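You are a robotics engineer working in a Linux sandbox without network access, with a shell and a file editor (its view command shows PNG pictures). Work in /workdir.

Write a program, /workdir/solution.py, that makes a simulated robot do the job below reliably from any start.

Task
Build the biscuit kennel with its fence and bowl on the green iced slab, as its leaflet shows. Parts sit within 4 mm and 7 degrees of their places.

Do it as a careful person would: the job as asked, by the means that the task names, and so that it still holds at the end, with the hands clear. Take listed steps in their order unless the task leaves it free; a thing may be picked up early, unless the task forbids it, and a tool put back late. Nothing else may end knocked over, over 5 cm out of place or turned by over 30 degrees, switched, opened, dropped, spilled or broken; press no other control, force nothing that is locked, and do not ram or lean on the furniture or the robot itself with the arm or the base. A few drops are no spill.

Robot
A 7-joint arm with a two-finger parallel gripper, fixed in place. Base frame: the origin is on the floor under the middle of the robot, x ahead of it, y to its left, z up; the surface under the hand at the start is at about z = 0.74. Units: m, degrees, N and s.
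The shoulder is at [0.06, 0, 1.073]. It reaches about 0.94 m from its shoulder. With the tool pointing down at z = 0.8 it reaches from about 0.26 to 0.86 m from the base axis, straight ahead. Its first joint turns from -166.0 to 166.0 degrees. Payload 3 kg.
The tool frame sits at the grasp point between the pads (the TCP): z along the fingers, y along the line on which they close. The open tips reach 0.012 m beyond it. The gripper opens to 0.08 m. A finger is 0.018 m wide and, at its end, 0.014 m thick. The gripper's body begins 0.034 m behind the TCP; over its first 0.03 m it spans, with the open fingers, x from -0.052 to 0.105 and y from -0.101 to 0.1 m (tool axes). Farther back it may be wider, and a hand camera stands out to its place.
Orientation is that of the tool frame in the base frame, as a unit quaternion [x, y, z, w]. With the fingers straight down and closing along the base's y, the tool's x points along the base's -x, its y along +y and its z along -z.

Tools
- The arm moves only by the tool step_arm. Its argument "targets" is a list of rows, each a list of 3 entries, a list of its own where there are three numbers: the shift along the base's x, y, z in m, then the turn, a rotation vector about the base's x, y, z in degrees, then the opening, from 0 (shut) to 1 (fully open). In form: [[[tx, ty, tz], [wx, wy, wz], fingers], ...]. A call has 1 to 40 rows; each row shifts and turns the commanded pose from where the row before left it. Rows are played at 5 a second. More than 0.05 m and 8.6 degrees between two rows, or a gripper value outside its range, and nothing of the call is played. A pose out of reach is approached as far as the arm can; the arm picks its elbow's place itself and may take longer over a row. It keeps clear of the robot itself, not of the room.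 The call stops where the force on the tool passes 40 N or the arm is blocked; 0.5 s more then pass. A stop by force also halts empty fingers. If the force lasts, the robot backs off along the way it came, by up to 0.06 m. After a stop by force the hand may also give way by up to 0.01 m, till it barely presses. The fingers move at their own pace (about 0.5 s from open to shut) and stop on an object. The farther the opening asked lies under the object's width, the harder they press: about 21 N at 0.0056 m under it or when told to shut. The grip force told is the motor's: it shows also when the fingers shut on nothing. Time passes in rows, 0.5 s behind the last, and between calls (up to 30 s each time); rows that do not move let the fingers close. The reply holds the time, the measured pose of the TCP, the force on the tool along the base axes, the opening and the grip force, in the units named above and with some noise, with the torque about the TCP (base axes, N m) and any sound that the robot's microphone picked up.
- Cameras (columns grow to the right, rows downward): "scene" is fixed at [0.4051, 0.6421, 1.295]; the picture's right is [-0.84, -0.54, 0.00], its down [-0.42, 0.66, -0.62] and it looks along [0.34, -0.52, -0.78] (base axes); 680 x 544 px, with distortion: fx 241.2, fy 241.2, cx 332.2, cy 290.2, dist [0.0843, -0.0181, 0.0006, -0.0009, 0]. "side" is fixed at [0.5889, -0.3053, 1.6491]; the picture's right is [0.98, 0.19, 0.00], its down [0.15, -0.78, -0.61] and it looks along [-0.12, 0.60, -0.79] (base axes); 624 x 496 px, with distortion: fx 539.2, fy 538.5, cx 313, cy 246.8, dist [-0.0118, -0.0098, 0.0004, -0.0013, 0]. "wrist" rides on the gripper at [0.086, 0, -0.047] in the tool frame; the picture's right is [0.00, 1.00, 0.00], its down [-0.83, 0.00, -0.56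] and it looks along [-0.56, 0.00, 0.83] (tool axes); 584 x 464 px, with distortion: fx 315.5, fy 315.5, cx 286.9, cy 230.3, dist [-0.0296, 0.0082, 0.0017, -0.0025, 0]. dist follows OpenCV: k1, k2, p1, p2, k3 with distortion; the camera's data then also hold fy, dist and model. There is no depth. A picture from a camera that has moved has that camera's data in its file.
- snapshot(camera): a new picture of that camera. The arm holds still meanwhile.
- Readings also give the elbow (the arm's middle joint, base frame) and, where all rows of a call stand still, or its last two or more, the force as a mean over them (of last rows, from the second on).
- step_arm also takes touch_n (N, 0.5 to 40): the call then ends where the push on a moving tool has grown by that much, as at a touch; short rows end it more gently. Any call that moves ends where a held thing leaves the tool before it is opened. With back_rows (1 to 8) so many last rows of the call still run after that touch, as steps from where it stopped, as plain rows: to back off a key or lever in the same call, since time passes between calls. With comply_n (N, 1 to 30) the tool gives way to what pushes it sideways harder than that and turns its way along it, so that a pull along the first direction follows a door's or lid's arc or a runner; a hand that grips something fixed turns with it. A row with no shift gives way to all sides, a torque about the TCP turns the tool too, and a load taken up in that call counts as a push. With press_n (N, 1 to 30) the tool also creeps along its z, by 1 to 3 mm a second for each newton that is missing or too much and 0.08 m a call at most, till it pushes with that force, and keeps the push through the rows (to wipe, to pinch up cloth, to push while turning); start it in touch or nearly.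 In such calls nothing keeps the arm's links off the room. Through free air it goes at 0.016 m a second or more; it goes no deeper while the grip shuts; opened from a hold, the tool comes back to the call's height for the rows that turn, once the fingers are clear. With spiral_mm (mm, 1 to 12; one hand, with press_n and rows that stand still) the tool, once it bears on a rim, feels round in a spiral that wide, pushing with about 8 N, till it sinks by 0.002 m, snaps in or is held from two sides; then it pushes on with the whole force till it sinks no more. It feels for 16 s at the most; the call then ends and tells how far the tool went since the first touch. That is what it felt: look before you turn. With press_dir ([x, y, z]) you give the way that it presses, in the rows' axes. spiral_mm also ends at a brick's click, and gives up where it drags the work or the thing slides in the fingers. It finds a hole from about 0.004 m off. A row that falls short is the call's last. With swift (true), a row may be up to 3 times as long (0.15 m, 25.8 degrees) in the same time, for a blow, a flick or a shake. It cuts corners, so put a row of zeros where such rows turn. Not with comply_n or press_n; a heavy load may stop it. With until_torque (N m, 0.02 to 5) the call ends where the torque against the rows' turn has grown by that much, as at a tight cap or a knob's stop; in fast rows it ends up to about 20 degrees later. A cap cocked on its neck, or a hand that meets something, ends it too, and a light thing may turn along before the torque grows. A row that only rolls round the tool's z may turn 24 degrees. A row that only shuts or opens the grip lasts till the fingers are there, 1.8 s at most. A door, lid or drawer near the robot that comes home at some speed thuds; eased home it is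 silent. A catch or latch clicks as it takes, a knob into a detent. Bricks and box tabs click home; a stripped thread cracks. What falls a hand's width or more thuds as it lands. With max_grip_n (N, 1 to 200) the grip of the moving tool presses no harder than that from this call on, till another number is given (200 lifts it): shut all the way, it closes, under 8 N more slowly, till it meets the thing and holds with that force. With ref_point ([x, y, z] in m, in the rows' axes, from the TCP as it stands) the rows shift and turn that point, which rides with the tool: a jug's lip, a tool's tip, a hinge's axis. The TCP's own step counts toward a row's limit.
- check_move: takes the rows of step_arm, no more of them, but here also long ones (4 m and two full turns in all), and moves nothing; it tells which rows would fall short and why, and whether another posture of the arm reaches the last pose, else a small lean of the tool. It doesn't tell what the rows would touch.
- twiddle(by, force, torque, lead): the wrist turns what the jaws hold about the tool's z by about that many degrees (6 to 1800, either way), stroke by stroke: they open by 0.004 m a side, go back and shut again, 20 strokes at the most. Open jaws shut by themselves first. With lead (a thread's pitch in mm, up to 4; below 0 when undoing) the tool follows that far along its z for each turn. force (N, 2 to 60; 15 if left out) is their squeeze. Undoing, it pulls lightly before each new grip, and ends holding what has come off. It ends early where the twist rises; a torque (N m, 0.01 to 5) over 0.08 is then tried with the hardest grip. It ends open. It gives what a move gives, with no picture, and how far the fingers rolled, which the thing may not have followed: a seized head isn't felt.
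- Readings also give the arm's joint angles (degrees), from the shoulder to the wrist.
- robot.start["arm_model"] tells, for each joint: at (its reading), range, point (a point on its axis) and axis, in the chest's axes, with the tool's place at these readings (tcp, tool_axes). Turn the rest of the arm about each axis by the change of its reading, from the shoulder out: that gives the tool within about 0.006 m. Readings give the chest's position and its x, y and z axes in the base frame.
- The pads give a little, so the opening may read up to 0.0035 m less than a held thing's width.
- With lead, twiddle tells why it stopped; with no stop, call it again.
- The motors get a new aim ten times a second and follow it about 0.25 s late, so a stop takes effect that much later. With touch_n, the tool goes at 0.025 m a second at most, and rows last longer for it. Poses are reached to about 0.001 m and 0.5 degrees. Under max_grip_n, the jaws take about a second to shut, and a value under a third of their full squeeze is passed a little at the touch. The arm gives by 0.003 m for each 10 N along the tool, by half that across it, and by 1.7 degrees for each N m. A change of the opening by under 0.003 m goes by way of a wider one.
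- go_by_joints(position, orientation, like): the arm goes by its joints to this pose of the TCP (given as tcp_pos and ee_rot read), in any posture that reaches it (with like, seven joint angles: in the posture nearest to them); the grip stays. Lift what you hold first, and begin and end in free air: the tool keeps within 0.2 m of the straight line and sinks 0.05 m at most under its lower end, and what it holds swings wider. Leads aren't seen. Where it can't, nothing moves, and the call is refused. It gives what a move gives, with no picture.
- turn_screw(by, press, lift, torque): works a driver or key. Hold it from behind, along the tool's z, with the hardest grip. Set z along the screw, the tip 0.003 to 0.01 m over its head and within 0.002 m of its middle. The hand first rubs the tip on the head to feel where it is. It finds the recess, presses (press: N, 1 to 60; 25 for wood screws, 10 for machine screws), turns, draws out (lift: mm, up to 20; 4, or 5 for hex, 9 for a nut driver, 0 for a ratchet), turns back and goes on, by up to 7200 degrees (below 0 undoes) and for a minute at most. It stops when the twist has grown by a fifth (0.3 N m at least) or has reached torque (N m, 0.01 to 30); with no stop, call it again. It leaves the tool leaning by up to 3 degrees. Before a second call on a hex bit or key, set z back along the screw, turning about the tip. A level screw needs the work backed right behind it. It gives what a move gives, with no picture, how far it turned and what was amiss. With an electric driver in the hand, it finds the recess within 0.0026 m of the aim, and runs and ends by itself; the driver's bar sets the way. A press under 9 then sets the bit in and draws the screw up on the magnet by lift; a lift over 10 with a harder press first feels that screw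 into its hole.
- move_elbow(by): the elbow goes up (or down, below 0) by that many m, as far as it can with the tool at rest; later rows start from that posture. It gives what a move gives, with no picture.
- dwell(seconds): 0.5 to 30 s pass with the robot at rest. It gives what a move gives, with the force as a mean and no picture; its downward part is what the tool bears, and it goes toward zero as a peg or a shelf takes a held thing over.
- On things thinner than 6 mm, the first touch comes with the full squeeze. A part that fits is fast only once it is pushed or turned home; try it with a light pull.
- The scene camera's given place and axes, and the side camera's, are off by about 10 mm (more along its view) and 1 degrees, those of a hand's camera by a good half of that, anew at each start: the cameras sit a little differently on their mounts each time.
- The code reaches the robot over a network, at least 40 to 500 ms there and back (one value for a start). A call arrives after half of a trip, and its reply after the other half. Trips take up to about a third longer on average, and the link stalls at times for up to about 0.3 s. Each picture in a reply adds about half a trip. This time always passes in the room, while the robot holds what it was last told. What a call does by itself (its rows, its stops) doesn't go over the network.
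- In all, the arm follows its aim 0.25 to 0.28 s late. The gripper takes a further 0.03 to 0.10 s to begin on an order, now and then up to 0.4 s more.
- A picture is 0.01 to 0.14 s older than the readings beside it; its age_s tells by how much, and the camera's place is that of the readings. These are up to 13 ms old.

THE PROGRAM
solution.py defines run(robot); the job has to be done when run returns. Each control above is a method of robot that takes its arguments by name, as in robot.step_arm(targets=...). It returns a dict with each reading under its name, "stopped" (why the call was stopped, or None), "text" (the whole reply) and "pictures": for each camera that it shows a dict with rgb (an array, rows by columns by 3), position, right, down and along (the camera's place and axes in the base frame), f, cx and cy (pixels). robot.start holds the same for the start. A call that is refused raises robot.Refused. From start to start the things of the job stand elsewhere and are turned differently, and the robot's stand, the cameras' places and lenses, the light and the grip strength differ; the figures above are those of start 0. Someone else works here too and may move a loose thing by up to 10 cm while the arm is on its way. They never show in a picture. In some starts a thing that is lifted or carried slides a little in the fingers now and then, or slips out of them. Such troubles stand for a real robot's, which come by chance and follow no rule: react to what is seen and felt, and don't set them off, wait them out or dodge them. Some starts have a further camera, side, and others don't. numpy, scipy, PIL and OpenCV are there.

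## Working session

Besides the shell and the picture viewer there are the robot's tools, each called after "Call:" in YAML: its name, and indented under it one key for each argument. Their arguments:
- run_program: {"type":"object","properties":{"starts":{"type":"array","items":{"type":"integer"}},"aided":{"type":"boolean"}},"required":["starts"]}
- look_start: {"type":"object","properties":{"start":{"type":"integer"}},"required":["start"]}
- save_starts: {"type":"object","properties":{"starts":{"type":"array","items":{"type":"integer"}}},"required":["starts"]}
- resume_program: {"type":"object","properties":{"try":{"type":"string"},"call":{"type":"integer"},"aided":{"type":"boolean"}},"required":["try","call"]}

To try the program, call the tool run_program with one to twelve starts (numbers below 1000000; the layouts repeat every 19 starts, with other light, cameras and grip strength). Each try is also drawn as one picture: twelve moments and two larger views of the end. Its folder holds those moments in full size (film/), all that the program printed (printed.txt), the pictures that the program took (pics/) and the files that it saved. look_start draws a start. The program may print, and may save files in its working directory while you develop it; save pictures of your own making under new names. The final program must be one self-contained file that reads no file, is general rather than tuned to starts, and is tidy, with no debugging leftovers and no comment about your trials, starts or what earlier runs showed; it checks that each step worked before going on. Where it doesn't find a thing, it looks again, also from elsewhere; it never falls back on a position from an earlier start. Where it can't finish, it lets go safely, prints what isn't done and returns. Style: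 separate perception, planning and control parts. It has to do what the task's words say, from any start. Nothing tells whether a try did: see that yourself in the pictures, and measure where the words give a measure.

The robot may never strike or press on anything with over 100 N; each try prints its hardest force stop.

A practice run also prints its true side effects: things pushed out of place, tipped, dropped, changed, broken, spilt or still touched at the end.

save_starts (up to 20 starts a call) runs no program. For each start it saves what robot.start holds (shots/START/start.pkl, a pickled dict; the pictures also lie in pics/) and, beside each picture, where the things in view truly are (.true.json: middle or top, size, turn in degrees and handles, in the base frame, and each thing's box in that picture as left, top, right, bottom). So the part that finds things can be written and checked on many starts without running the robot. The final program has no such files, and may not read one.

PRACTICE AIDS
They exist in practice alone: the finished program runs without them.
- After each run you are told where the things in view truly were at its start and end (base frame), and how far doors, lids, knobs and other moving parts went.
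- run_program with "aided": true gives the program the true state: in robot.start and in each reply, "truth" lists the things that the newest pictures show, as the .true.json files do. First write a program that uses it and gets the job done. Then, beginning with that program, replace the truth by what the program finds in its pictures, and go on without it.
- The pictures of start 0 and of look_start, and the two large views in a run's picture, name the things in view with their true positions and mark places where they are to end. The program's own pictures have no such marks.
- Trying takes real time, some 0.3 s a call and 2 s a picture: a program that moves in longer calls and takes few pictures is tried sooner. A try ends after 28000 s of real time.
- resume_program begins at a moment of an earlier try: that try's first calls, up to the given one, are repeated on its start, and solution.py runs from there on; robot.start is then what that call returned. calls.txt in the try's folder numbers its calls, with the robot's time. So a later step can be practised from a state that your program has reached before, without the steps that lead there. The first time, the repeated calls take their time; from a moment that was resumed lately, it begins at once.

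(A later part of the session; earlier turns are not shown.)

```bash
cd /workdir; cat dev/src/20_perception.py
```

```text
# ======================================================================================================================
# Perception
# ======================================================================================================================

# Colours after white balance: ranges of hue, saturation and brightness, each as (none, full, full, none).
ANY = -999, -998, 998, 999
COLOURS = {
    'lawn': [((62, 74, 120, 130), (0.28, 0.4, 2, 3), (0.04, 0.08, 2, 3))],
    'mint': [((60, 80, 170, 190), (0.09, 0.17, 2, 3), (0.04, 0.08, 2, 3))],
    'biscuit': [((2, 9, 27, 32), (0.58, 0.7, 2, 3), (0.06, 0.12, 2, 3))],
    'cocoa': [((-15, -3, 21, 27), (0.3, 0.42, 2, 3), (0.03, 0.07, 0.5, 0.62))],
    'red': [((-30, -18, 5, 11), (0.4, 0.55, 2, 3), (0.18, 0.3, 2, 3))],
    'pink': [((-50, -38, -6, 2), (0.08, 0.16, 0.62, 0.72), (0.18, 0.28, 2, 3))],
    'carob': [(ANY, ANY, (-2, -1, 0.05, 0.1)), ((-25, -10, 20, 28), (0.12, 0.22, 2, 3), (-2, -1, 0.26, 0.4))],
    'white': [(ANY, (-2, -1, 0.24, 0.36), (0.12, 0.22, 2, 3))],
}
PART_COLOURS = 'mint', 'biscuit', 'cocoa', 'red', 'pink', 'carob'
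ICING_GAP = {'mint': 5, 'red': 11, 'biscuit': 4, 'cocoa': 6}      # width of the white stripes in a colour
DEBUG = False
FOUND, SURE = 0.35, 0.72            # the qualities from which a thing counts as seen, and as seen beyond doubt


def disc(radius):
    return cv2.getStructuringElement(cv2.MORPH_ELLIPSE, (2 * radius + 1,) * 2)


def sample(image, pixels):
    flat = pixels.reshape(-1, 2).astype(np.float32)
    rows = np.pad(flat, ((0, -len(flat) % 256 + 256), (0, 0))).reshape(-1, 256, 2)
    values = cv2.remap(image, rows, None, cv2.INTER_LINEAR)
    return values.reshape(-1, *image.shape[2:])[:len(flat)].reshape(*pixels.shape[:-1], *image.shape[2:])


class View:
    """A picture without its distortion.  `given` is the camera's pose as the robot tells it, in the base frame."""

    def __init__(self, picture, opening=0.0, white=(1, 1, 1)):
        self.lens = np.array([[picture['f'], 0, picture['cx']], [0, picture.get('fy', picture['f']), picture['cy']],
                              [0, 0, 1]], float)
        self.size = picture['rgb'].shape[1::-1]
        source, _ = cv2.initUndistortRectifyMap(self.lens, np.array(picture.get('dist', np.zeros(5)), float), None,
                                                self.lens, self.size, cv2.CV_32FC2)
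        self.valid = ((source > 2) & (source < np.subtract(self.size, 3))).all(axis=2).astype(np.uint8)
        rgb = cv2.remap(picture['rgb'].astype(np.float32) / 255, source, None, cv2.INTER_CUBIC,
                        borderMode=cv2.BORDER_REPLICATE)
        self.rgb = cv2.GaussianBlur(rgb.clip(0, 1), (0, 0), 0.7) / np.float32(white)
        self.given = frame(np.array([picture['right'], picture['down'], picture['along']]).T,
                           np.array(picture['position']) * 1000)
        self.opening, self.shades = opening, {}
        self.camera = self.tool = None              # in the board frame, once that is known

    def project(self, points):
        """Pixels of points that are given in the camera's frame."""
        return points[..., :2] / np.maximum(points[..., 2:], 1) * np.diag(self.lens)[:2] + self.lens[:2, 2]

    def shows(self, pixels):
        return sample(self.valid, pixels) > 0

    def shade(self, colour, distance=None):
        """How much each pixel is of a colour.  With a distance, stripes that are seen from there are filled in."""
        gap = int(ICING_GAP.get(colour, 0) * self.lens[0, 0] / distance / 2 + 0.7) if distance else 0
        if (colour, gap) in self.shades:
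            return self.shades[colour, gap]
        if gap:
            shade = self.shade(colour)
            if colour == 'mint':
                lawn = cv2.morphologyEx(self.shade('lawn'), cv2.MORPH_OPEN, disc(gap + 1))
                shade = cv2.subtract(shade, cv2.multiply(cv2.dilate(lawn, disc(2)), 3))
            shade = cv2.morphologyEx(shade, cv2.MORPH_CLOSE, disc(gap))
        else:
            hue, saturation, value = cv2.split(cv2.cvtColor(self.rgb, cv2.COLOR_RGB2HSV))
            channels = np.where(hue > 270, hue - 360, hue), saturation, value
            shade = 255 * np.max([np.min([np.minimum(ramp(c, a, b), ramp(c, e, d))
                                          for c, (a, b, d, e) in zip(channels, ranges)], axis=0)
                                  for ranges in COLOURS[colour]], axis=0)
        self.shades[colour, gap] = shade.astype(np.uint8)
        return self.shades[colour, gap]

    def steep(self):
        """The pixels that look almost straight down, where a post's white top hides its stripes."""
        columns, rows = np.meshgrid(*((np.arange(n) - self.lens[k, 2]) / self.lens[k, k] for k, n in enumerate(self.size)))
        return -(np.dstack([columns, rows, np.ones_like(rows)]) @ self.camera[2, :3]) > 0.9 * np.sqrt(1 + columns ** 2 + rows ** 2)

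    def hides(self, points, things):
        return hidden(self.camera[:3, 3], points, things + fingers(self.tool, self.opening))


def hidden(eye, points, things):
    """Which of the points lie behind the things, seen from the eye."""
    behind = np.zeros(len(points), bool)
    for thing in things:
        local = inverse(thing.pose)
        start = apply(local, eye)
        rays = apply(local, points) - start
        span = np.linalg.norm(rays, axis=1)
        rays /= span[:, None]
        for solid in thing.kind.solids:
            middle = solid.middle - start
            near = np.flatnonzero(~behind & (middle @ middle - (rays @ middle) ** 2 < solid.radius ** 2))
            if len(near):
                slope = rays[near] @ solid.planes[:, :3].T + 1e-9
                cross = -(solid.planes[:, :3] @ start + solid.planes[:, 3] + 0.1) / slope
                enter = np.where(slope < 0, cross, 0).max(axis=1)
                leave = np.where(slope > 0, cross, np.inf).min(axis=1)
                behind[near] = np.minimum(leave, span[near] - 1.5) > enter
    return behind


@dataclass
class Edges:
    """Points on a thing's outline in one view, and where the picture has an edge for each."""
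    points: np.ndarray              # in the thing's frame
    normals: np.ndarray             # outward, in the picture
    pixels: np.ndarray
    weights: np.ndarray             # zero where there is none


def outline(view, kind, pose):
    """Points along the outline of a thing at a pose in the camera's frame, with their normals and their solids."""
    covered, found = {}, []
    for number, solid in enumerate(kind.solids):
        corners = apply(pose, solid.corners)
        if corners[:, 2].min() < 10:
            continue
        pixels = view.project(corners)
        start = cv2.convexHull(pixels.astype(np.float32), returnPoints=False)[:, 0]
        end = np.roll(start, -1)
        mask = covered.setdefault(solid.group, np.zeros_like(view.valid))
        cv2.fillConvexPoly(mask, np.round(pixels[start] * 16).astype(np.int32), 1, shift=4)
        sides = pixels[end] - pixels[start]
        spans = np.linalg.norm(sides, axis=1)
        marks = np.r_[0, np.cumsum(spans)]
        along = np.arange(1.25, marks[-1], 2.5)
        side = np.searchsorted(marks, along) - 1
        share = (along - marks[side]) / spans[side]
        near, far = share * corners[start[side], 2], (1 - share) * corners[end[side], 2]
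        share = (near / (near + far))[:, None]
        points = solid.corners[start[side]] * (1 - share) + solid.corners[end[side]] * share
        found.append(np.c_[points, sides[side, ::-1] * (1, -1) / spans[side, None], np.full(len(side), number)])
    found = np.vstack(found + [np.zeros((0, 6))])
    points, normals, numbers = found[:, :3], found[:, 3:5], found[:, 5].astype(int)
    pixels = view.project(apply(pose, points))
    keep = view.shows(pixels + 3 * normals) & view.shows(pixels - 3 * normals)
    groups = np.array([solid.group for solid in kind.solids])[numbers]
    for group, mask in covered.items():
        keep &= (groups != group) | (sample(mask, pixels + 2 * normals) == 0)
    return points[keep], normals[keep], numbers[keep]


def find_edges(view, thing, pose, reach, others):
    """For each visible point of the outline, the best edge within `reach` mm that has the right colour inside it."""
    kind = thing.kind
    points, normals, numbers = outline(view, kind, pose)
    visible = ~view.hides(apply(view.camera @ pose, points), others + [Thing(kind, view.camera @ pose)])
    points, normals, numbers = points[visible], normals[visible], numbers[visible]
    distance = length(apply(pose, kind.middle))
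    steps = int(2 * max(reach * view.lens[0, 0] / distance, 2))
    offsets = np.arange(-steps - 8, steps + 9) / 2
    pixels = view.project(apply(pose, points))
    lines = pixels[:, None] + offsets[:, None] * normals[:, None]
    aside = normals[:, None, ::-1] * (1, -1)
    left, right = sample(view.rgb, lines + aside), sample(view.rgb, lines - aside)
    profile = (left + right) / 2
    brightness = 0.25 + profile[:, 1:-1].max(axis=2)
    rise = np.linalg.norm(profile[:, 2:] - profile[:, :-2], axis=2)
    slant = np.linalg.norm(left - right, axis=2)[:, 1:-1] / 2
    shade = np.zeros(lines.shape[:2], np.float32)
    colours = np.array([solid.colour for solid in kind.solids])[numbers]
    for colour in set(colours):
        shade[colours == colour] = sample(view.shade(colour, distance), lines[colours == colour]) / 255
    if kind.colour != 'lawn':
        shade[colours == 'white'] *= 1 - sample(view.shade(kind.colour, distance), lines[colours == 'white']) / 255
    at = np.arange(8, len(offsets) - 8)
    inside = np.mean([shade[:, at - k] for k in (3, 5, 7)], axis=0)
    outside = np.mean([shade[:, at + k] for k in (3, 5, 7)], axis=0)
    before, peak, after = rise[:, at - 2], rise[:, at - 1], rise[:, at]
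    strength = ramp(peak / brightness[:, at - 1], 0.015, 0.1) + peak
    score = (strength * inside * (1 - (0.65 if reach <= 2 else 0.95) * outside) * ramp(slant[:, at - 1] / (peak + 1e-6), 0.8, 0.4)
             * (peak >= before) * (peak > after))
    rows, best = np.arange(len(points)), (score * (1 - 0.4 * (offsets[at] / (steps / 2)) ** 2)).argmax(axis=1)
    before, peak, after = before[rows, best], peak[rows, best], after[rows, best]
    shift = offsets[at][best] + (0.25 * (before - after) / np.minimum(before - 2 * peak + after, -1e-6)).clip(-0.5, 0.5)
    return Edges(points, normals, pixels + shift[:, None] * normals, ramp(score[rows, best], 0.05, 0.6))


def misfit(view, edges, pose):
    return ((view.project(apply(pose, edges.points)) - edges.pixels) * edges.normals).sum(axis=1)


def adjust(thing, views, seen_at, spread, reaches, others):
    """The numbers x, each within about its spread of zero, for which the poses seen_at(view, x) match the pictures."""
    x, prior = np.zeros(len(spread)), np.diag(1 / np.square(spread, dtype=float))
    for reach in reaches:
        found = [find_edges(view, thing, seen_at(view, x), reach, others) for view in views]
        weights = np.concatenate([edges.weights * 30 / (30 + edges.weights.sum()) for edges in found])
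        scale = np.concatenate([np.full(len(edges.weights), max(0.6, 0.3 * reach * view.lens[0, 0] / length(
            apply(seen_at(view, x), thing.kind.middle)))) for view, edges in zip(views, found)])

        def errors(values):
            return np.concatenate([misfit(view, edges, seen_at(view, values)) for view, edges in zip(views, found)])

        start, error = x, errors(x)
        slopes = np.array([errors(x + step) - error for step in np.eye(len(x)) * 0.01]).T / 0.01
        for _ in range(6):
            trust = weights / (1 + ((error + slopes @ (x - start)) / scale) ** 2) ** 2 / (1.5 * scale) ** 2
            weighted = slopes.T * trust
            x = start - np.linalg.solve(weighted @ slopes + prior, weighted @ error + prior @ start)
    return x


def judge(thing, views, others):
    """How well the pictures show the thing at its pose: by its colour, and by edges along all sides of its outline."""
    coloured, edged, counts = [], [], []
    core = apply(thing.pose, thing.kind.core)
    for view in views:
        pose = inverse(view.camera) @ thing.pose
        distance = length(apply(pose, thing.kind.middle))
        pixels = view.project(apply(pose, thing.kind.core))
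        pixels = pixels[view.shows(pixels) & ~view.hides(core, others + [Thing(thing.kind.trim, thing.pose)])]
        coloured.append(sample(view.shade(thing.kind.colour, distance), pixels) / 255)
        edges = find_edges(view, thing, pose, 2, others)
        limit = max(1.2, 0.6 * view.lens[0, 0] / distance)
        met = edges.normals[(edges.weights > 0.1) & (abs(misfit(view, edges, pose)) < limit)]
        edged.append(np.trace(np.linalg.solve(edges.normals.T @ edges.normals + np.eye(2), met.T @ met)) / 2)
        counts.append(len(edges.weights) + 0.01)
    coloured = np.concatenate(coloured)
    usual = {POST: 0.5, STICK: 0.4}.get(thing.kind, 0.75)           # white stripes hardly show on the white board
    return float(coloured.sum() / (len(coloured) + 3) * np.average(edged, weights=counts) / usual)


def settled(thing):
    """Takes the noise out of the tilt of a thing that rests in one of its usual ways."""
    kind, pose = thing.kind, thing.pose
    if kind.round and abs(pose[2, 2]) < 0.7:
        across = unit(np.cross((0, 0, 1), pose[:3, 2]))
        pose = frame(np.c_[np.cross(across, pose[:3, 2]), across, pose[:3, 2]], pose[:3, 3])
    for rest, flip in itertools.product(kind.rests, [UPRIGHT] + kind.flips):
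        up = pose[:3, :3] @ (rest @ flip)[2, :3]
        if angle_between(up, (0, 0, 1)) < min(5, 150 / kind.radius):
            pose = move(*thing.middle) @ swing(up, (0, 0, 1)) @ move(*-thing.middle) @ pose
    return Thing(kind, pose, thing.quality)


def refine(thing, views, others, spread=(6, 6, 3, 4, 4, 6), reaches=None, pivot=None):
    """The thing at the pose near its own that fits the views best.  The spread is given in the pivot's axes."""
    pivot = move(*thing.middle) if pivot is None else pivot
    rest, reaches = inverse(pivot) @ thing.pose, reaches or (3 + thing.kind.radius / 8, 6, 4, 2, 1.5)
    x = adjust(thing, views, lambda view, x: inverse(view.camera) @ pivot @ twist(x) @ rest, spread, reaches, others)
    better = Thing(thing.kind, pivot @ twist(x) @ rest)
    better.quality = judge(better, views, others)
    return better


class Votes:
    """For each cell of the space over the table, what the views say about its colour."""
    CELL, LOW, SHAPE = 3.0, np.array([-444.0, -228.0, TABLE]), (310, 146, 52)

    def __init__(self, views):
        self.counts = np.zeros((*self.SHAPE[::-1], len(PART_COLOURS) + 3), np.uint8)
        for view in views:
            shades = [view.shade(colour, view.camera[2, 3] * (0.5 if colour in ('biscuit', 'cocoa') else 1)) > 127 for colour in PART_COLOURS]
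            valid = view.valid.copy()
            for finger in fingers(inverse(view.camera) @ view.tool, view.opening):
                for solid in finger.kind.solids:
                    pixels = view.project(apply(finger.pose, solid.corners))
                    cv2.fillConvexPoly(valid, cv2.convexHull(pixels.astype(np.int32)), 0)
            bare = ~np.any(shades, axis=0)
            labels = np.dstack(shades + [~bare, bare, bare & ~view.steep()]) * valid[..., None]
            grid = view.lens @ (inverse(view.camera) @ move(*self.LOW))[:3] * (self.CELL, self.CELL, self.CELL, 1)
            for z in range(self.SHAPE[2]):
                plane = np.c_[grid[:, :2], grid[:, 2] * z + grid[:, 3]]
                self.counts[z] += cv2.warpPerspective(labels, plane, self.SHAPE[:2],
                                                      flags=cv2.INTER_NEAREST | cv2.WARP_INVERSE_MAP)

    def filled(self, colour):
        """The share of the views that see the colour in a cell.  One that sees another part there counts little."""
        own, parts, bare = (self.counts[..., n].astype(np.float32)
                            for n in (PART_COLOURS.index(colour), -3, -1 if colour == 'mint' else -2))
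        return own / (own + 0.2 * (parts - own) + (2 if colour in ('mint', 'red', 'carob') else 6) * bare + 1)

    def guesses(self, kind, count, lifts, known):
        """The likeliest poses of things of a kind that rest on the ground or so much over it."""
        filled = self.filled(kind.colour)
        rows, columns = np.nonzero(cv2.dilate(filled.max(axis=0), disc(2)) > 0.4)
        flat = self.LOW[:2] + self.CELL * np.c_[columns, rows]
        filled = np.pad(filled, 32)
        strides = np.array(filled.strides[::-1]) // filled.itemsize
        filled = filled.ravel()
        found = []
        for rest, lift in itertools.product(kind.rests, lifts):
            floor = apply(rest, kind.corners - kind.middle)[:, 2].min()
            places = np.c_[flat, ground(*flat.T) + lift - floor]
            cells = (np.round((places - self.LOW) / self.CELL).astype(int) + 32) @ strides
            span = 1 if kind.round and rest is UPRIGHT else 360 if rest is not UPRIGHT else 180
            for heading in np.arange(0, span, min(30, 400 / kind.radius)):
                turned = turn(z=heading) @ rest
                core, halo = (np.round(apply(turned, points - kind.middle) / self.CELL).astype(int) @ strides
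                              for points in (kind.core, kind.halo))
                halo = halo[apply(turned, kind.halo - kind.middle)[:, 2] > floor]
                likely = np.arange(len(cells))
                for some_core in (core[:4], core[:16]):
                    likely = likely[filled[cells[likely, None] + some_core].mean(axis=1) > 0.25]
                scores = (filled[cells[likely, None] + core].mean(axis=1)
                          - filled[cells[likely, None] + halo].mean(axis=1)) * (1 if rest is kind.rests[0] else 0.85)
                found += [(score, places[cell], turned, rest) for score, cell in zip(scores, likely) if score > 0.12]
        found.sort(key=lambda guess: -guess[0])
        tried, chosen = [], []
        for score, place, turned, rest in found[:4000]:
            if len(chosen) < count and all(way is not rest or length(place - other) > 0.4 * kind.radius + 6
                                           for other, way in tried):
                tried.append((place, rest))
                guess = Thing(kind, move(*place) @ turned @ move(*-kind.middle), score)
                chosen += [guess] * (not any(overlap(guess, thing) for thing in known))
        return chosen


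def overlap(one, other):
    """Whether two things take up the same room."""
    inside = other.kind.distance(apply(inverse(other.pose) @ one.pose, one.kind.core)) < 1
    return inside.mean() > 0.15 or length(one.middle - other.middle) < 8


def views_of(thing, views, others, count=4):
    """The views that show the most of a thing."""
    core = apply(thing.pose, thing.kind.core[:30])
    others = others + [Thing(thing.kind.trim, thing.pose)]

    def worth(view):
        points = apply(inverse(view.camera), core)
        shown = view.shows(view.project(points))
        return (shown & ~view.hides(core, others)).mean() / length(points.mean(axis=0)) if shown.any() else 0

    ranked = sorted(((worth(view), view) for view in views), key=lambda entry: -entry[0])
    return [view for value, view in ranked[:count] if value > 0]


def recognise(views, wanted, known, lifts=(0, 7)):
    """Searches the views for things of the wanted kinds, one for each entry, besides the known things."""
    votes, wanted, found, doubtful = Votes(views), list(wanted), [], []

    def open_to(thing):
        return thing.kind in wanted and not any(overlap(thing, other) for other in known + found)

    def fitted(thing):
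        around = [BOARD, SLAB] + known + found
        best = views_of(thing, views, around)
        if not best:
            return Thing(thing.kind, thing.pose, 0)
        thing = settled(refine(thing, best, around))
        if thing.kind in GABLES:
            thing = max((Thing(kind, thing.pose, judge(Thing(kind, thing.pose), best, around)) for kind in GABLES),
                        key=lambda gable: gable.quality)
        return thing

    guesses = [guess for kind in set(wanted) for guess in votes.guesses(kind, 6 + 3 * wanted.count(kind), lifts, known)]
    for least, candidates in ((SURE, guesses), (FOUND, doubtful)):
        for guess in sorted(candidates, key=lambda candidate: -candidate.quality):
            if open_to(guess) and guess.quality > 0.12:
                thing = fitted(guess)
                if DEBUG == 2: print('   ', round(guess.quality, 2), show(thing), open_to(thing))
                if thing.quality > least and open_to(thing):
                    found.append(thing)
                    wanted.remove(thing.kind)
                else:
                    doubtful.append(thing)
    return found


def refine_held(held, view, others):
    """The thing in the fingers, with its pose in the tool frame.  It may have slid or swung between the pads."""
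    spread = 3 if held.kind is STICK else 0.4, 1, 1.5, 0.7, 1.5, 2 if held.kind is ROOF else 0.7
    best = None
    for slide, tip in ((0, 0), (6, 0), (0, 10), (0, -10), (12, 0), (-6, 0), (5, 20), (5, -20), (5, 35), (5, -35)):
        guess = Thing(held.kind, view.tool @ move(z=slide) @ turn(y=tip) @ held.pose)
        seen = refine(guess, [view], others, spread, (5, 3, 3, 2, 1.5, 1), view.tool)
        if best is None or seen.quality > best.quality + 0.15:
            best = seen
        if best.quality > SURE:
            break
    return Thing(held.kind, inverse(view.tool) @ best.pose, best.quality)


def spot_slab(view, height):
    """The rough pose of the board in the base frame, if the view shows the slab lying at about that height."""
    cell, low, size = 3.0, np.array([-200.0, -1000.0, height]), (450, 667)
    plane = view.lens @ (inverse(view.given) @ move(*low))[:3, [0, 1, 3]] * (cell, cell, 1)
    green = cv2.warpPerspective(view.shade('lawn') * view.valid, plane, size, flags=cv2.WARP_INVERSE_MAP) > 127
    green &= lattice((0, 0), np.subtract(size, 1), 1).reshape(*size, 2).transpose(1, 0, 2) @ plane[2, :2] > -plane[2, 2]
    best = None
    for contour in cv2.findContours(green.astype(np.uint8), cv2.RETR_EXTERNAL, cv2.CHAIN_APPROX_SIMPLE)[0]:
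        middle, sides, heading = cv2.minAreaRect(contour)
        off = abs(np.log((np.sort(sides)[::-1] + 1) * cell / LAWN_SIZE)).max()
        off += max(0.0, 0.75 - cv2.contourArea(contour) / (np.prod(sides) + 1))
        if off < 0.3 and (best is None or off < best[0]):
            best = off, low + (*np.multiply(middle, cell), 0), heading + 90 * (sides[1] > sides[0])
    if best is None:
        return None
    _, place, heading = best
    heading += 180 * (abs(wrap(heading + 90 - bearing(place))) > 90)        # the leaflet stands on the far side
    return move(*place) @ turn(z=heading) @ move(-LAWN_MIDDLE[0], -LAWN_MIDDLE[1], -LAWN)


class Eye:
    """The wrist camera, with what has been learnt about its mount and its colours."""

    def __init__(self, robot, arm):
        self.robot, self.arm = robot, arm
        self.mounts, self.mount_error, self.white = [], np.eye(4), np.ones(3)

    def look(self):
        view = View(self.robot.snapshot(camera='wrist')['pictures']['wrist'], self.arm.opening, self.white)
        self.mounts.append(inverse(self.arm.reading) @ view.given)
        return self.locate(view)

    def locate(self, view):
        mount = np.median(self.mounts, axis=0)
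        given = inverse(self.arm.reach.board) @ view.given
        view.camera, view.tool = given @ self.mount_error, given @ inverse(frame(mount[:3, :3], mount[:3, 3]))
        return view

    def balance(self, views):
        """Takes the bare board around the slab for white."""
        flat = lattice((-200, -90), (170, 150), 6)
        board = np.c_[flat, np.zeros(len(flat))][ground(*flat.T) == 0]
        pixels = [view.project(apply(inverse(view.camera), board)) for view in views]
        rgb = np.vstack([sample(view.rgb, p[view.shows(p)]) for view, p in zip(views, pixels)])
        top = rgb.max(axis=1)
        tint = np.median(rgb[(rgb.min(axis=1) > 0.65 * top) & (top > 0.4) & (top < 0.97)], axis=0)
        self.white = self.white * tint / tint.mean()
        for view in views:
            view.rgb, view.shades = view.rgb / np.float32(tint / tint.mean()), {}

    def calibrate(self, views):
        """Finds the board's pose and the camera's mount from views of the slab.  Tells how well they then fit."""
        for kind, reaches in ((Kind('lawn', SLAB.kind.solids[:1]), (30, 15, 8, 4)), (SLAB.kind, (5, 3, 2, 1.5, 1.5))):
            x = adjust(Thing(kind, np.eye(4)), views, lambda view, x: inverse(view.camera @ twist(x[6:])) @ twist(x[:6]),
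                       (20, 20, 20, 0.01, 0.01, 5, 8, 8, 10, 1, 1, 1), reaches, [])
            self.arm.reach.board = self.arm.reach.board @ twist(x[:6])
            self.mount_error = self.mount_error @ twist(x[6:])
            for view in views:
                self.locate(view)
        return judge(SLAB, views, [])
```

```bash
cd /workdir; cat dev/src/30_planning.py dev/src/40_control.py
```

```text
# ======================================================================================================================
# Planning
# ======================================================================================================================

CAMERA = np.array([86.0, 0.0, -47.0])       # in the tool frame
# The hand as boxes in the tool frame that reach back to the arm: x from, x to, half width, front end.
HAND = np.array([(-23, 23, 101, -34), (-33, 33, 102, -60), (-53, 0, 18, -44), (70, 109, 17, -45), (0, 80, 20, -56),
                 (-55, 55, 55, -95), (-80, 80, 80, -150)], float)
# A finger in the same way: half width along x, thickness, front end.
FINGERS = np.array([(9, 14, 12), (10, 21, -7), (11, 28, -15)], float)
# The room: the leaflet leans back behind the board, and a tall cupboard stands past the end with the racks.
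ROOM = np.vstack([apply(move(y=186) @ turn(x=-30), lattice((-215, 0, 0), (220, 0, 310), 8)),
                  lattice((-437, -260, 0), (-437, 330, 450), 10)])
CARRY_HEIGHT = 62.0                         # things are carried no lower, so that they clear a post wherever it stands


def pointing(place, heading, lean=0.0):
    """A tool pose.  The camera looks toward the heading, and a lean above zero raises it."""
    return move(*place) @ turn(z=heading) @ turn(y=lean) @ DOWN


def split_turn(tool):
    """The heading of a tool pose, and the rotation vector that leans it from there."""
    axis = np.cross((0, 0, -1), tool[:3, 2])
    lean = unit(axis) * angle_between((0, 0, -1), tool[:3, 2])
    return bearing(-(turn(*-lean) @ tool)[:3, 0]), lean


class Reach:
    """What the arm can reach with its elbow up.  `board` is the board's pose in the base frame."""

    def __init__(self, start):
        model = start['arm_model']
        points, axes = np.array(model['point']) * 1000, np.array(model['axis'])
        self.base_shoulder = np.array(start['chest position']) * 1000 + points[1] @ np.array(start['chest axes'])
        self.upper, self.fore = length(points[3] - points[1]), length(points[5] - points[3])
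        self.crank = angle_between(points[5] - points[3], axes[4])
        hand = np.array(model['tcp']) * 1000 - points[5]
        self.ahead, self.aside = hand @ axes[6], length(np.cross(hand, axes[6]))
        self.roll_range = model['range'][6]
        self.board = np.eye(4)

    @property
    def shoulder(self):
        return apply(inverse(self.board), self.base_shoulder)

    def posture(self, tool):
        """The stretch that is left in mm, and the bend and the roll of the wrist."""
        along = tool[:3, 2]
        hub = tool[:3, 3] - self.ahead * along - self.shoulder
        outward = unit(hub - (hub @ along) * along)
        wrist = hub - self.aside * outward
        span = length(wrist)
        cosine = (self.fore ** 2 + span ** 2 - self.upper ** 2) / (2 * self.fore * span)
        dip = np.arccos(min(cosine, 1)) + np.radians(self.crank) - np.arcsin(wrist[2] / span)
        forearm = np.r_[unit(wrist[:2]) * np.cos(dip), -np.sin(dip)]
        bend = bearing((forearm @ along, forearm @ outward))
        middle = np.mean(self.roll_range)
        roll = middle + wrap(bearing((-outward @ tool[:3, 0], outward @ tool[:3, 1])) - middle)
        return self.upper + self.fore - span, bend, roll

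    def strain(self, tool):
        """A cost that grows toward the limits of the arm, and is infinite past them."""
        spare, bend, roll = self.posture(tool)
        margins = np.array([(spare - 5) / 5, (bend - 7) / 3, (160 - bend) / 6,
                            (roll - self.roll_range[0] - 8) / 8, (self.roll_range[1] - 8 - roll) / 8])
        return np.inf if margins.min() < 0 else 1.5 * float(np.exp(-margins).sum())

    def drawn_in(self, tool, spare=8):
        """The pose, moved toward the robot as far as it takes to reach it."""
        inward = unit((self.shoulder - tool[:3, 3]) * (1, 1, 0))
        while self.posture(tool)[0] < spare:
            tool = move(*inward) @ tool
        return tool


class Obstacles:
    """The room, the board, the slab and the given things, as points."""

    def __init__(self, things):
        self.things = [BOARD, SLAB] + things
        flat = lattice((-430, -205), (480, 190), 5)
        clouds = [apply(thing.pose, thing.kind.cloud) for thing in self.things]
        clouds[:2] = [cloud[cloud[:, 2] > ground(*cloud[:, :2].T) + 1] for cloud in clouds[:2]]
        self.points = np.vstack([ROOM, np.c_[flat, ground(*flat.T)]] + clouds)

    def near(self, pose, low, high):
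        """The points inside a box of the pose's frame, in that frame."""
        local = apply(inverse(pose), self.points)
        return local[((local > low) & (local < high)).all(axis=1)]

    def gaps(self, tool, opening):
        """The room left around the fingers and around the rest of the hand, in mm."""
        x, y, z = self.near(tool, (-110, -130, -260), (140, 130, 40)).T[:, :, None]
        half, thick, tip = FINGERS.T
        around_fingers = abs(x) - half, abs(abs(y) - (opening + thick) / 2) - thick / 2, z - tip
        back, front, wide, end = HAND.T
        around_hand = np.maximum(back - x, x - front), abs(y) - wide, z - end
        return [float(np.sqrt(sum(np.maximum(d, 0) ** 2 for d in outside).min(initial=900)))
                for outside in (around_fingers, around_hand)]

    def gap(self, thing):
        """The room left around a thing, in mm."""
        points = self.near(thing.pose, thing.kind.low - 30, thing.kind.high + 30)
        return float(thing.kind.distance(points).min(initial=30))

    def crowding(self, tool, opening):
        """A cost that grows as the hand comes close to something, and is infinite where it is too close."""
        at_fingers, at_hand = self.gaps(tool, opening)
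        if at_fingers < 1.2 or at_hand < 4:
            return np.inf
        return float(2 * np.exp(-(at_fingers - 1.2) / 2) + 3 * np.exp(-(at_hand - 4) / 4))


@cache
def holds(kind):
    """Ways to hold a kind of part, as tool poses in its frame with their costs, the cheapest first."""
    leans = 0, 8, -8, 16, -16, 24, -24, 32, -32, 39, -39, 45
    if kind in GABLES:
        ways = [(abs(a) / 20 + abs(x) / 20 + (z > 81), pointing((x, 0, z), 0, a))
                for a in leans[:11] for x, z in ((0, 81), (0, 88), (12, 81), (-12, 81), (24, 73), (-24, 73))]
    elif kind is WALL:
        ways = [(abs(a) / 20 + abs(x) / 12, pointing((x, 0, 52), 0, a)) for a in leans[:7] for x in (0, -18, 18)]
    elif kind is ROOF:
        def height(a):
            return 8 + 9.5 * np.cos(np.radians(a)) + 9 * abs(np.sin(np.radians(a)))
        ways = [(abs(a) / 20 + back / 2, turn(z=heading) @ pointing((back, 0, height(a)), 0, a) @ move(z=-2.5))
                for a in leans for heading in range(0, 180, 15) for back in ((0, 4) if a > 30 else (0,))]
    elif kind is STICK:
        ways = [(abs(a) / 20 + up / 10, ON_SIDE.T @ pointing((0, 0, up), 0, a)) for a in leans[:9] for up in (6, 8.5)]
    elif kind is BOWL:
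        ways = [(abs(a) / 20 + z / 6, pointing((0, 0, z), 0, a) @ move(z=-2.5))
                for a in leans + (55, 65) for z in (17.5, 20, 22)]
    elif kind is POST:
        ways = [(abs(a) / 25 + z / 20, pointing((0, 0, z), 0, a) @ move(z=-2.5 - back))
                for a in leans + (52, 60, 68, 76) for z, back in ((27, 0), (33, 0), (28, 5))]
    else:
        ways = [(abs(a) / 20 + up / 6, pointing((0, 0, up), 0, a)) for a in leans[:9] for up in (3, 6.5, 9.5)]
    return sorted(ways, key=lambda way: way[0])


def equals(kind, pose):
    """The poses that are as good as this one, with their costs.  A gable may also lean a little in its clips."""
    poses = [pose @ flip for flip in [UPRIGHT] + kind.flips]
    if kind.round:
        poses = [one @ turn(z=spin) for one in poses for spin in range(0, 360, 15)]
    tilts = (0, 1.5, -1.5, 3, -3, 4.5, -4.5, 6, -6, 7, -7, 8, -8) if kind in GABLES else (0,)
    return [(0.5 * abs(tilt), one @ turn(x=tilt)) for tilt in tilts for one in poses]


@dataclass
class Transfer:
    """How to take a thing and where to put it."""
    cost: float
    thing: Thing
    hold: np.ndarray                # the tool in the part's frame
    pick: np.ndarray                # the tool in the frame of the thing as it stands
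    opening: float
    place: np.ndarray               # the part in the board frame


class Planner:
    def __init__(self, reach):
        self.reach = reach

    def cheapest(self, kind, poses, hold, obstacles, opening, heights):
        """Of these poses of a part, the one at which the hand holds it with the least trouble."""
        ranked = []
        for cost, pose in poses:
            tool = pose @ hold
            slant = angle_between(tool[:3, 2], (0, 0, -1))
            if slant < 80 and abs(tool[2, 1]) < 0.75:
                cost += (slant / 40) ** 2 + abs(self.reach.posture(tool)[2] + 20) / 400
                ranked.append((cost + max(self.reach.strain(move(z=z) @ tool) for z in heights), pose))
        best = np.inf, None
        for cost, pose in sorted(ranked, key=lambda entry: entry[0]):
            if cost >= best[0]:
                break
            tool = pose @ hold
            cost += obstacles.crowding(tool, opening(tool))
            if cost < best[0]:
                eye = apply(tool, CAMERA + (0, 0, -40))
                cost += 3 * hidden(eye, apply(pose, kind.core[:12]), obstacles.things[:-1]).mean()
                best = min(best, (cost, pose), key=lambda entry: entry[0])
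        return best

    def transfer(self, thing, places, others):
        """The best way to bring a thing to one of the places, or None."""
        kind, best = thing.kind, None
        around = Obstacles(others + [thing])
        stands = [(cost, pose) for cost, pose in equals(kind, thing.pose)]
        goals = [(Obstacles(others + [Thing(kind, place)]), equals(kind, place)) for place in places]

        def opening(tool):
            off_centre = apply(inverse(thing.pose), tool[:3, 3])[1] if kind.colour == 'biscuit' else 0
            return kind.width + 14 + 2 * abs(off_centre)

        for cost, hold in holds(kind):
            if best and cost >= best.cost:
                break
            taking, stand = self.cheapest(kind, stands, hold, around, opening, (0, 20))
            for obstacles, poses in goals:
                if cost + taking < (best.cost if best else np.inf):
                    putting, place = self.cheapest(kind, poses, hold, obstacles, lambda _: kind.width + 9,
                                                   (0, kind.entry))
                    if cost + taking + putting < (best.cost if best else np.inf):
                        best = Transfer(cost + taking + putting, thing, hold, inverse(thing.pose) @ stand @ hold,
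                                        opening(stand @ hold), place)
        return best

    def viewpoint(self, target, heading, lean, height, obstacles):
        """A safe tool pose near that height whose camera sees the target clear of the fingers."""
        tool = pointing((0, 0, height), heading, lean)
        camera, sight = apply(tool, CAMERA), tool[:3, :3] @ (-0.45, 0, 1)
        tool = move(*(target - camera - sight * (target[2] - camera[2]) / sight[2])) @ tool
        for _ in range(60):
            tool = self.reach.drawn_in(tool, 15)
            if min(obstacles.gaps(tool, 80)) > 18:
                break
            tool = move(*unit((-tool[0, 3], -100 - tool[1, 3], 300)) * 5) @ tool
        return tool

    def lookouts(self, tool, opening, obstacles):
        """Two poses behind a grasp from which to see the part: a far one to the side and a near one in line."""
        near = self.reach.drawn_in(tool @ move(z=-45), 4)
        for aside, back in ((50, 100), (-50, 100), (25, 100), (-25, 100), (0, 100)):
            far = self.reach.drawn_in(tool @ move(y=aside, z=-back), 4)
            if all(min(obstacles.gaps(pose, opening)) > 8 for pose in self.line(far, near)[:-1]):
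                return far, near
        return self.reach.drawn_in(move(z=60) @ near, 4), near

    def parking(self, thing, others):
        """Free places on the board, well within reach, where a thing can be set down to be taken anew."""
        kind, obstacles = thing.kind, Obstacles(others)
        obstacles.points = obstacles.points[obstacles.points[:, 2] > 1]
        spots = lattice((-330, -110), (330, 110), 22)
        places = []
        for x, y in sorted(spots.tolist(), key=lambda spot: length(spot - thing.pose[:2, 3])):
            if len(places) < 2 and self.reach.posture(pointing((x, y, 20), 90))[0] > 15:
                stand = move(x, y, -apply(kind.rests[0], kind.corners)[:, 2].min()) @ kind.rests[0]
                turns = [move(x, y) @ turn(z=a) @ move(-x, -y) @ stand for a in range(0, 180, 180 if kind.round else 30)]
                free = [pose for pose in turns if obstacles.gap(Thing(kind, pose)) > 14]
                if len(free) == len(turns) and all(length(stand[:3, 3] - other[0][:3, 3]) > 80 for other in places):
                    places.append(free)
        return [pose for free in places for pose in free]

    def line(self, start, end, step=30.0):
        """Poses from one to another, one to a row, that set off and arrive gently.  The wrist rolls the way it can."""
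        (heading, lean), (end_heading, end_lean) = split_turn(start), split_turn(end)
        sweep = wrap(bearing(end[:3, 3] - self.reach.shoulder) - bearing(start[:3, 3] - self.reach.shoulder))
        roll = self.reach.posture(end)[2] - self.reach.posture(start)[2]
        spin = sweep - roll + wrap(end_heading - heading - sweep + roll)
        shift, tilt = end[:3, 3] - start[:3, 3], end_lean - lean
        rows = max(length(shift) / step, (abs(spin) + length(tilt)) / 8)
        count = int(np.ceil(max(1.5 * rows, np.sqrt(length(shift) * 15 / step), 1)))
        shares = np.arange(1, count + 1) / count
        return [move(*start[:3, 3] + s * shift) @ turn(*lean + s * tilt) @ turn(z=heading + s * spin) @ DOWN
                for s in 3 * shares ** 2 - 2 * shares ** 3]

    def route(self, start, end, obstacles, opening, held=None, step=30.0):
        """Up, across and down, no higher than it has to be.  The pose of a held thing is given in the tool frame."""
        def clear(tool):
            if held:
                thing = Thing(held.kind, tool @ held.pose)
                if apply(thing.pose, held.kind.corners)[:, 2].min() < CARRY_HEIGHT or obstacles.gap(thing) < 12:
                    return False
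            return tool[2, 3] > CARRY_HEIGHT + 15 and min(obstacles.gaps(tool, opening)) > 12

        for height in np.arange(min(start[2, 3], end[2, 3]), 480, 12):
            top = [self.reach.drawn_in(move(z=max(height - tool[2, 3], 0)) @ tool, 4) for tool in (start, end)]
            across = [self.reach.drawn_in(tool, 3) for tool in self.line(*top, step)]
            if all(clear(tool) for tool in [top[0]] + across):
                return self.line(start, top[0], step) + across + self.line(top[1], end, step)
        raise Trouble('there is no clear way for the hand')


# ======================================================================================================================
# Control
# ======================================================================================================================

class Arm:
    """Moves the tool through poses in the board frame, and keeps track of the pose that the robot was last told."""

    def __init__(self, robot, reach):
        self.robot, self.reach = robot, reach
        self.read(robot.start)
        self.told, self.grip = self.reading, self.opening

    def read(self, reply):
        self.reading = frame(Rotation.from_quat(reply['ee_rot']).as_matrix(), np.array(reply['tcp_pos']) * 1000)
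        self.opening = reply['opening'] * 1000
        self.force = np.array(reply['wrist_force']) @ self.reach.board[:3, :3]

    @property
    def pose(self):
        return inverse(self.reach.board) @ self.reading

    @property
    def aim(self):
        return inverse(self.reach.board) @ self.told

    def play(self, poses, touch=None):
        """Goes through the poses, one to a row.  With a touch force it stops at a touch, and tells if it did."""
        for first in range(0, len(poses), 40):
            start, rows = self.told, []
            for pose in poses[first:first + 40]:
                row = difference(self.told, self.reach.board @ pose).round(1)
                rows.append([(row[:3] / 1000).round(4).tolist(), row[3:].tolist(), float(np.clip(self.grip / 80, 0, 1))])
                self.told = frame(turn(*row[3:])[:3, :3] @ self.told[:3, :3], self.told[:3, 3] + row[:3])
            try:
                reply = self.robot.step_arm(targets=rows, **({'touch_n': touch} if touch else {}))
            except self.robot.Refused as refusal:
                self.told = start
                raise Trouble(f'a move was refused ({refusal})') from None
            self.read(reply)
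            stop = reply['stopped'] or ''
            if touch and 'as was asked' in stop:
                self.told = self.reading
                return True
            error = difference(self.told, self.reading)
            if stop or length(error[:3]) > 12 or length(error[3:]) > 6:
                self.told = self.reading
                raise Trouble(stop or 'the arm fell short')
        return False

    def creep(self, end, step, touch=None):
        """Goes straight to a pose at an even pace."""
        start, change = self.aim, difference(self.aim, end)
        count = int(np.ceil(max(length(change[:3]) / step, length(change[3:]) / 4, 1)))
        return self.play([frame(turn(*change[3:] * n / count)[:3, :3] @ start[:3, :3],
                                start[:3, 3] + change[:3] * n / count) for n in range(1, count + 1)], touch)

    def settle(self, pose):
        """Goes to a pose nearby, in free air, and takes out the error that the readings show there."""
        for _ in range(4):
            self.creep(pose, 3)
            error = difference(self.told, self.reading)
            self.told = frame(turn(*error[3:] / 2)[:3, :3] @ self.told[:3, :3], self.told[:3, 3] + error[:3] / 2)
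            if length(error[:3]) < 0.7 and length(error[3:]) < 0.5:
                break

    def set_fingers(self, opening):
        self.grip = opening
        self.play([self.aim] * 2)
```

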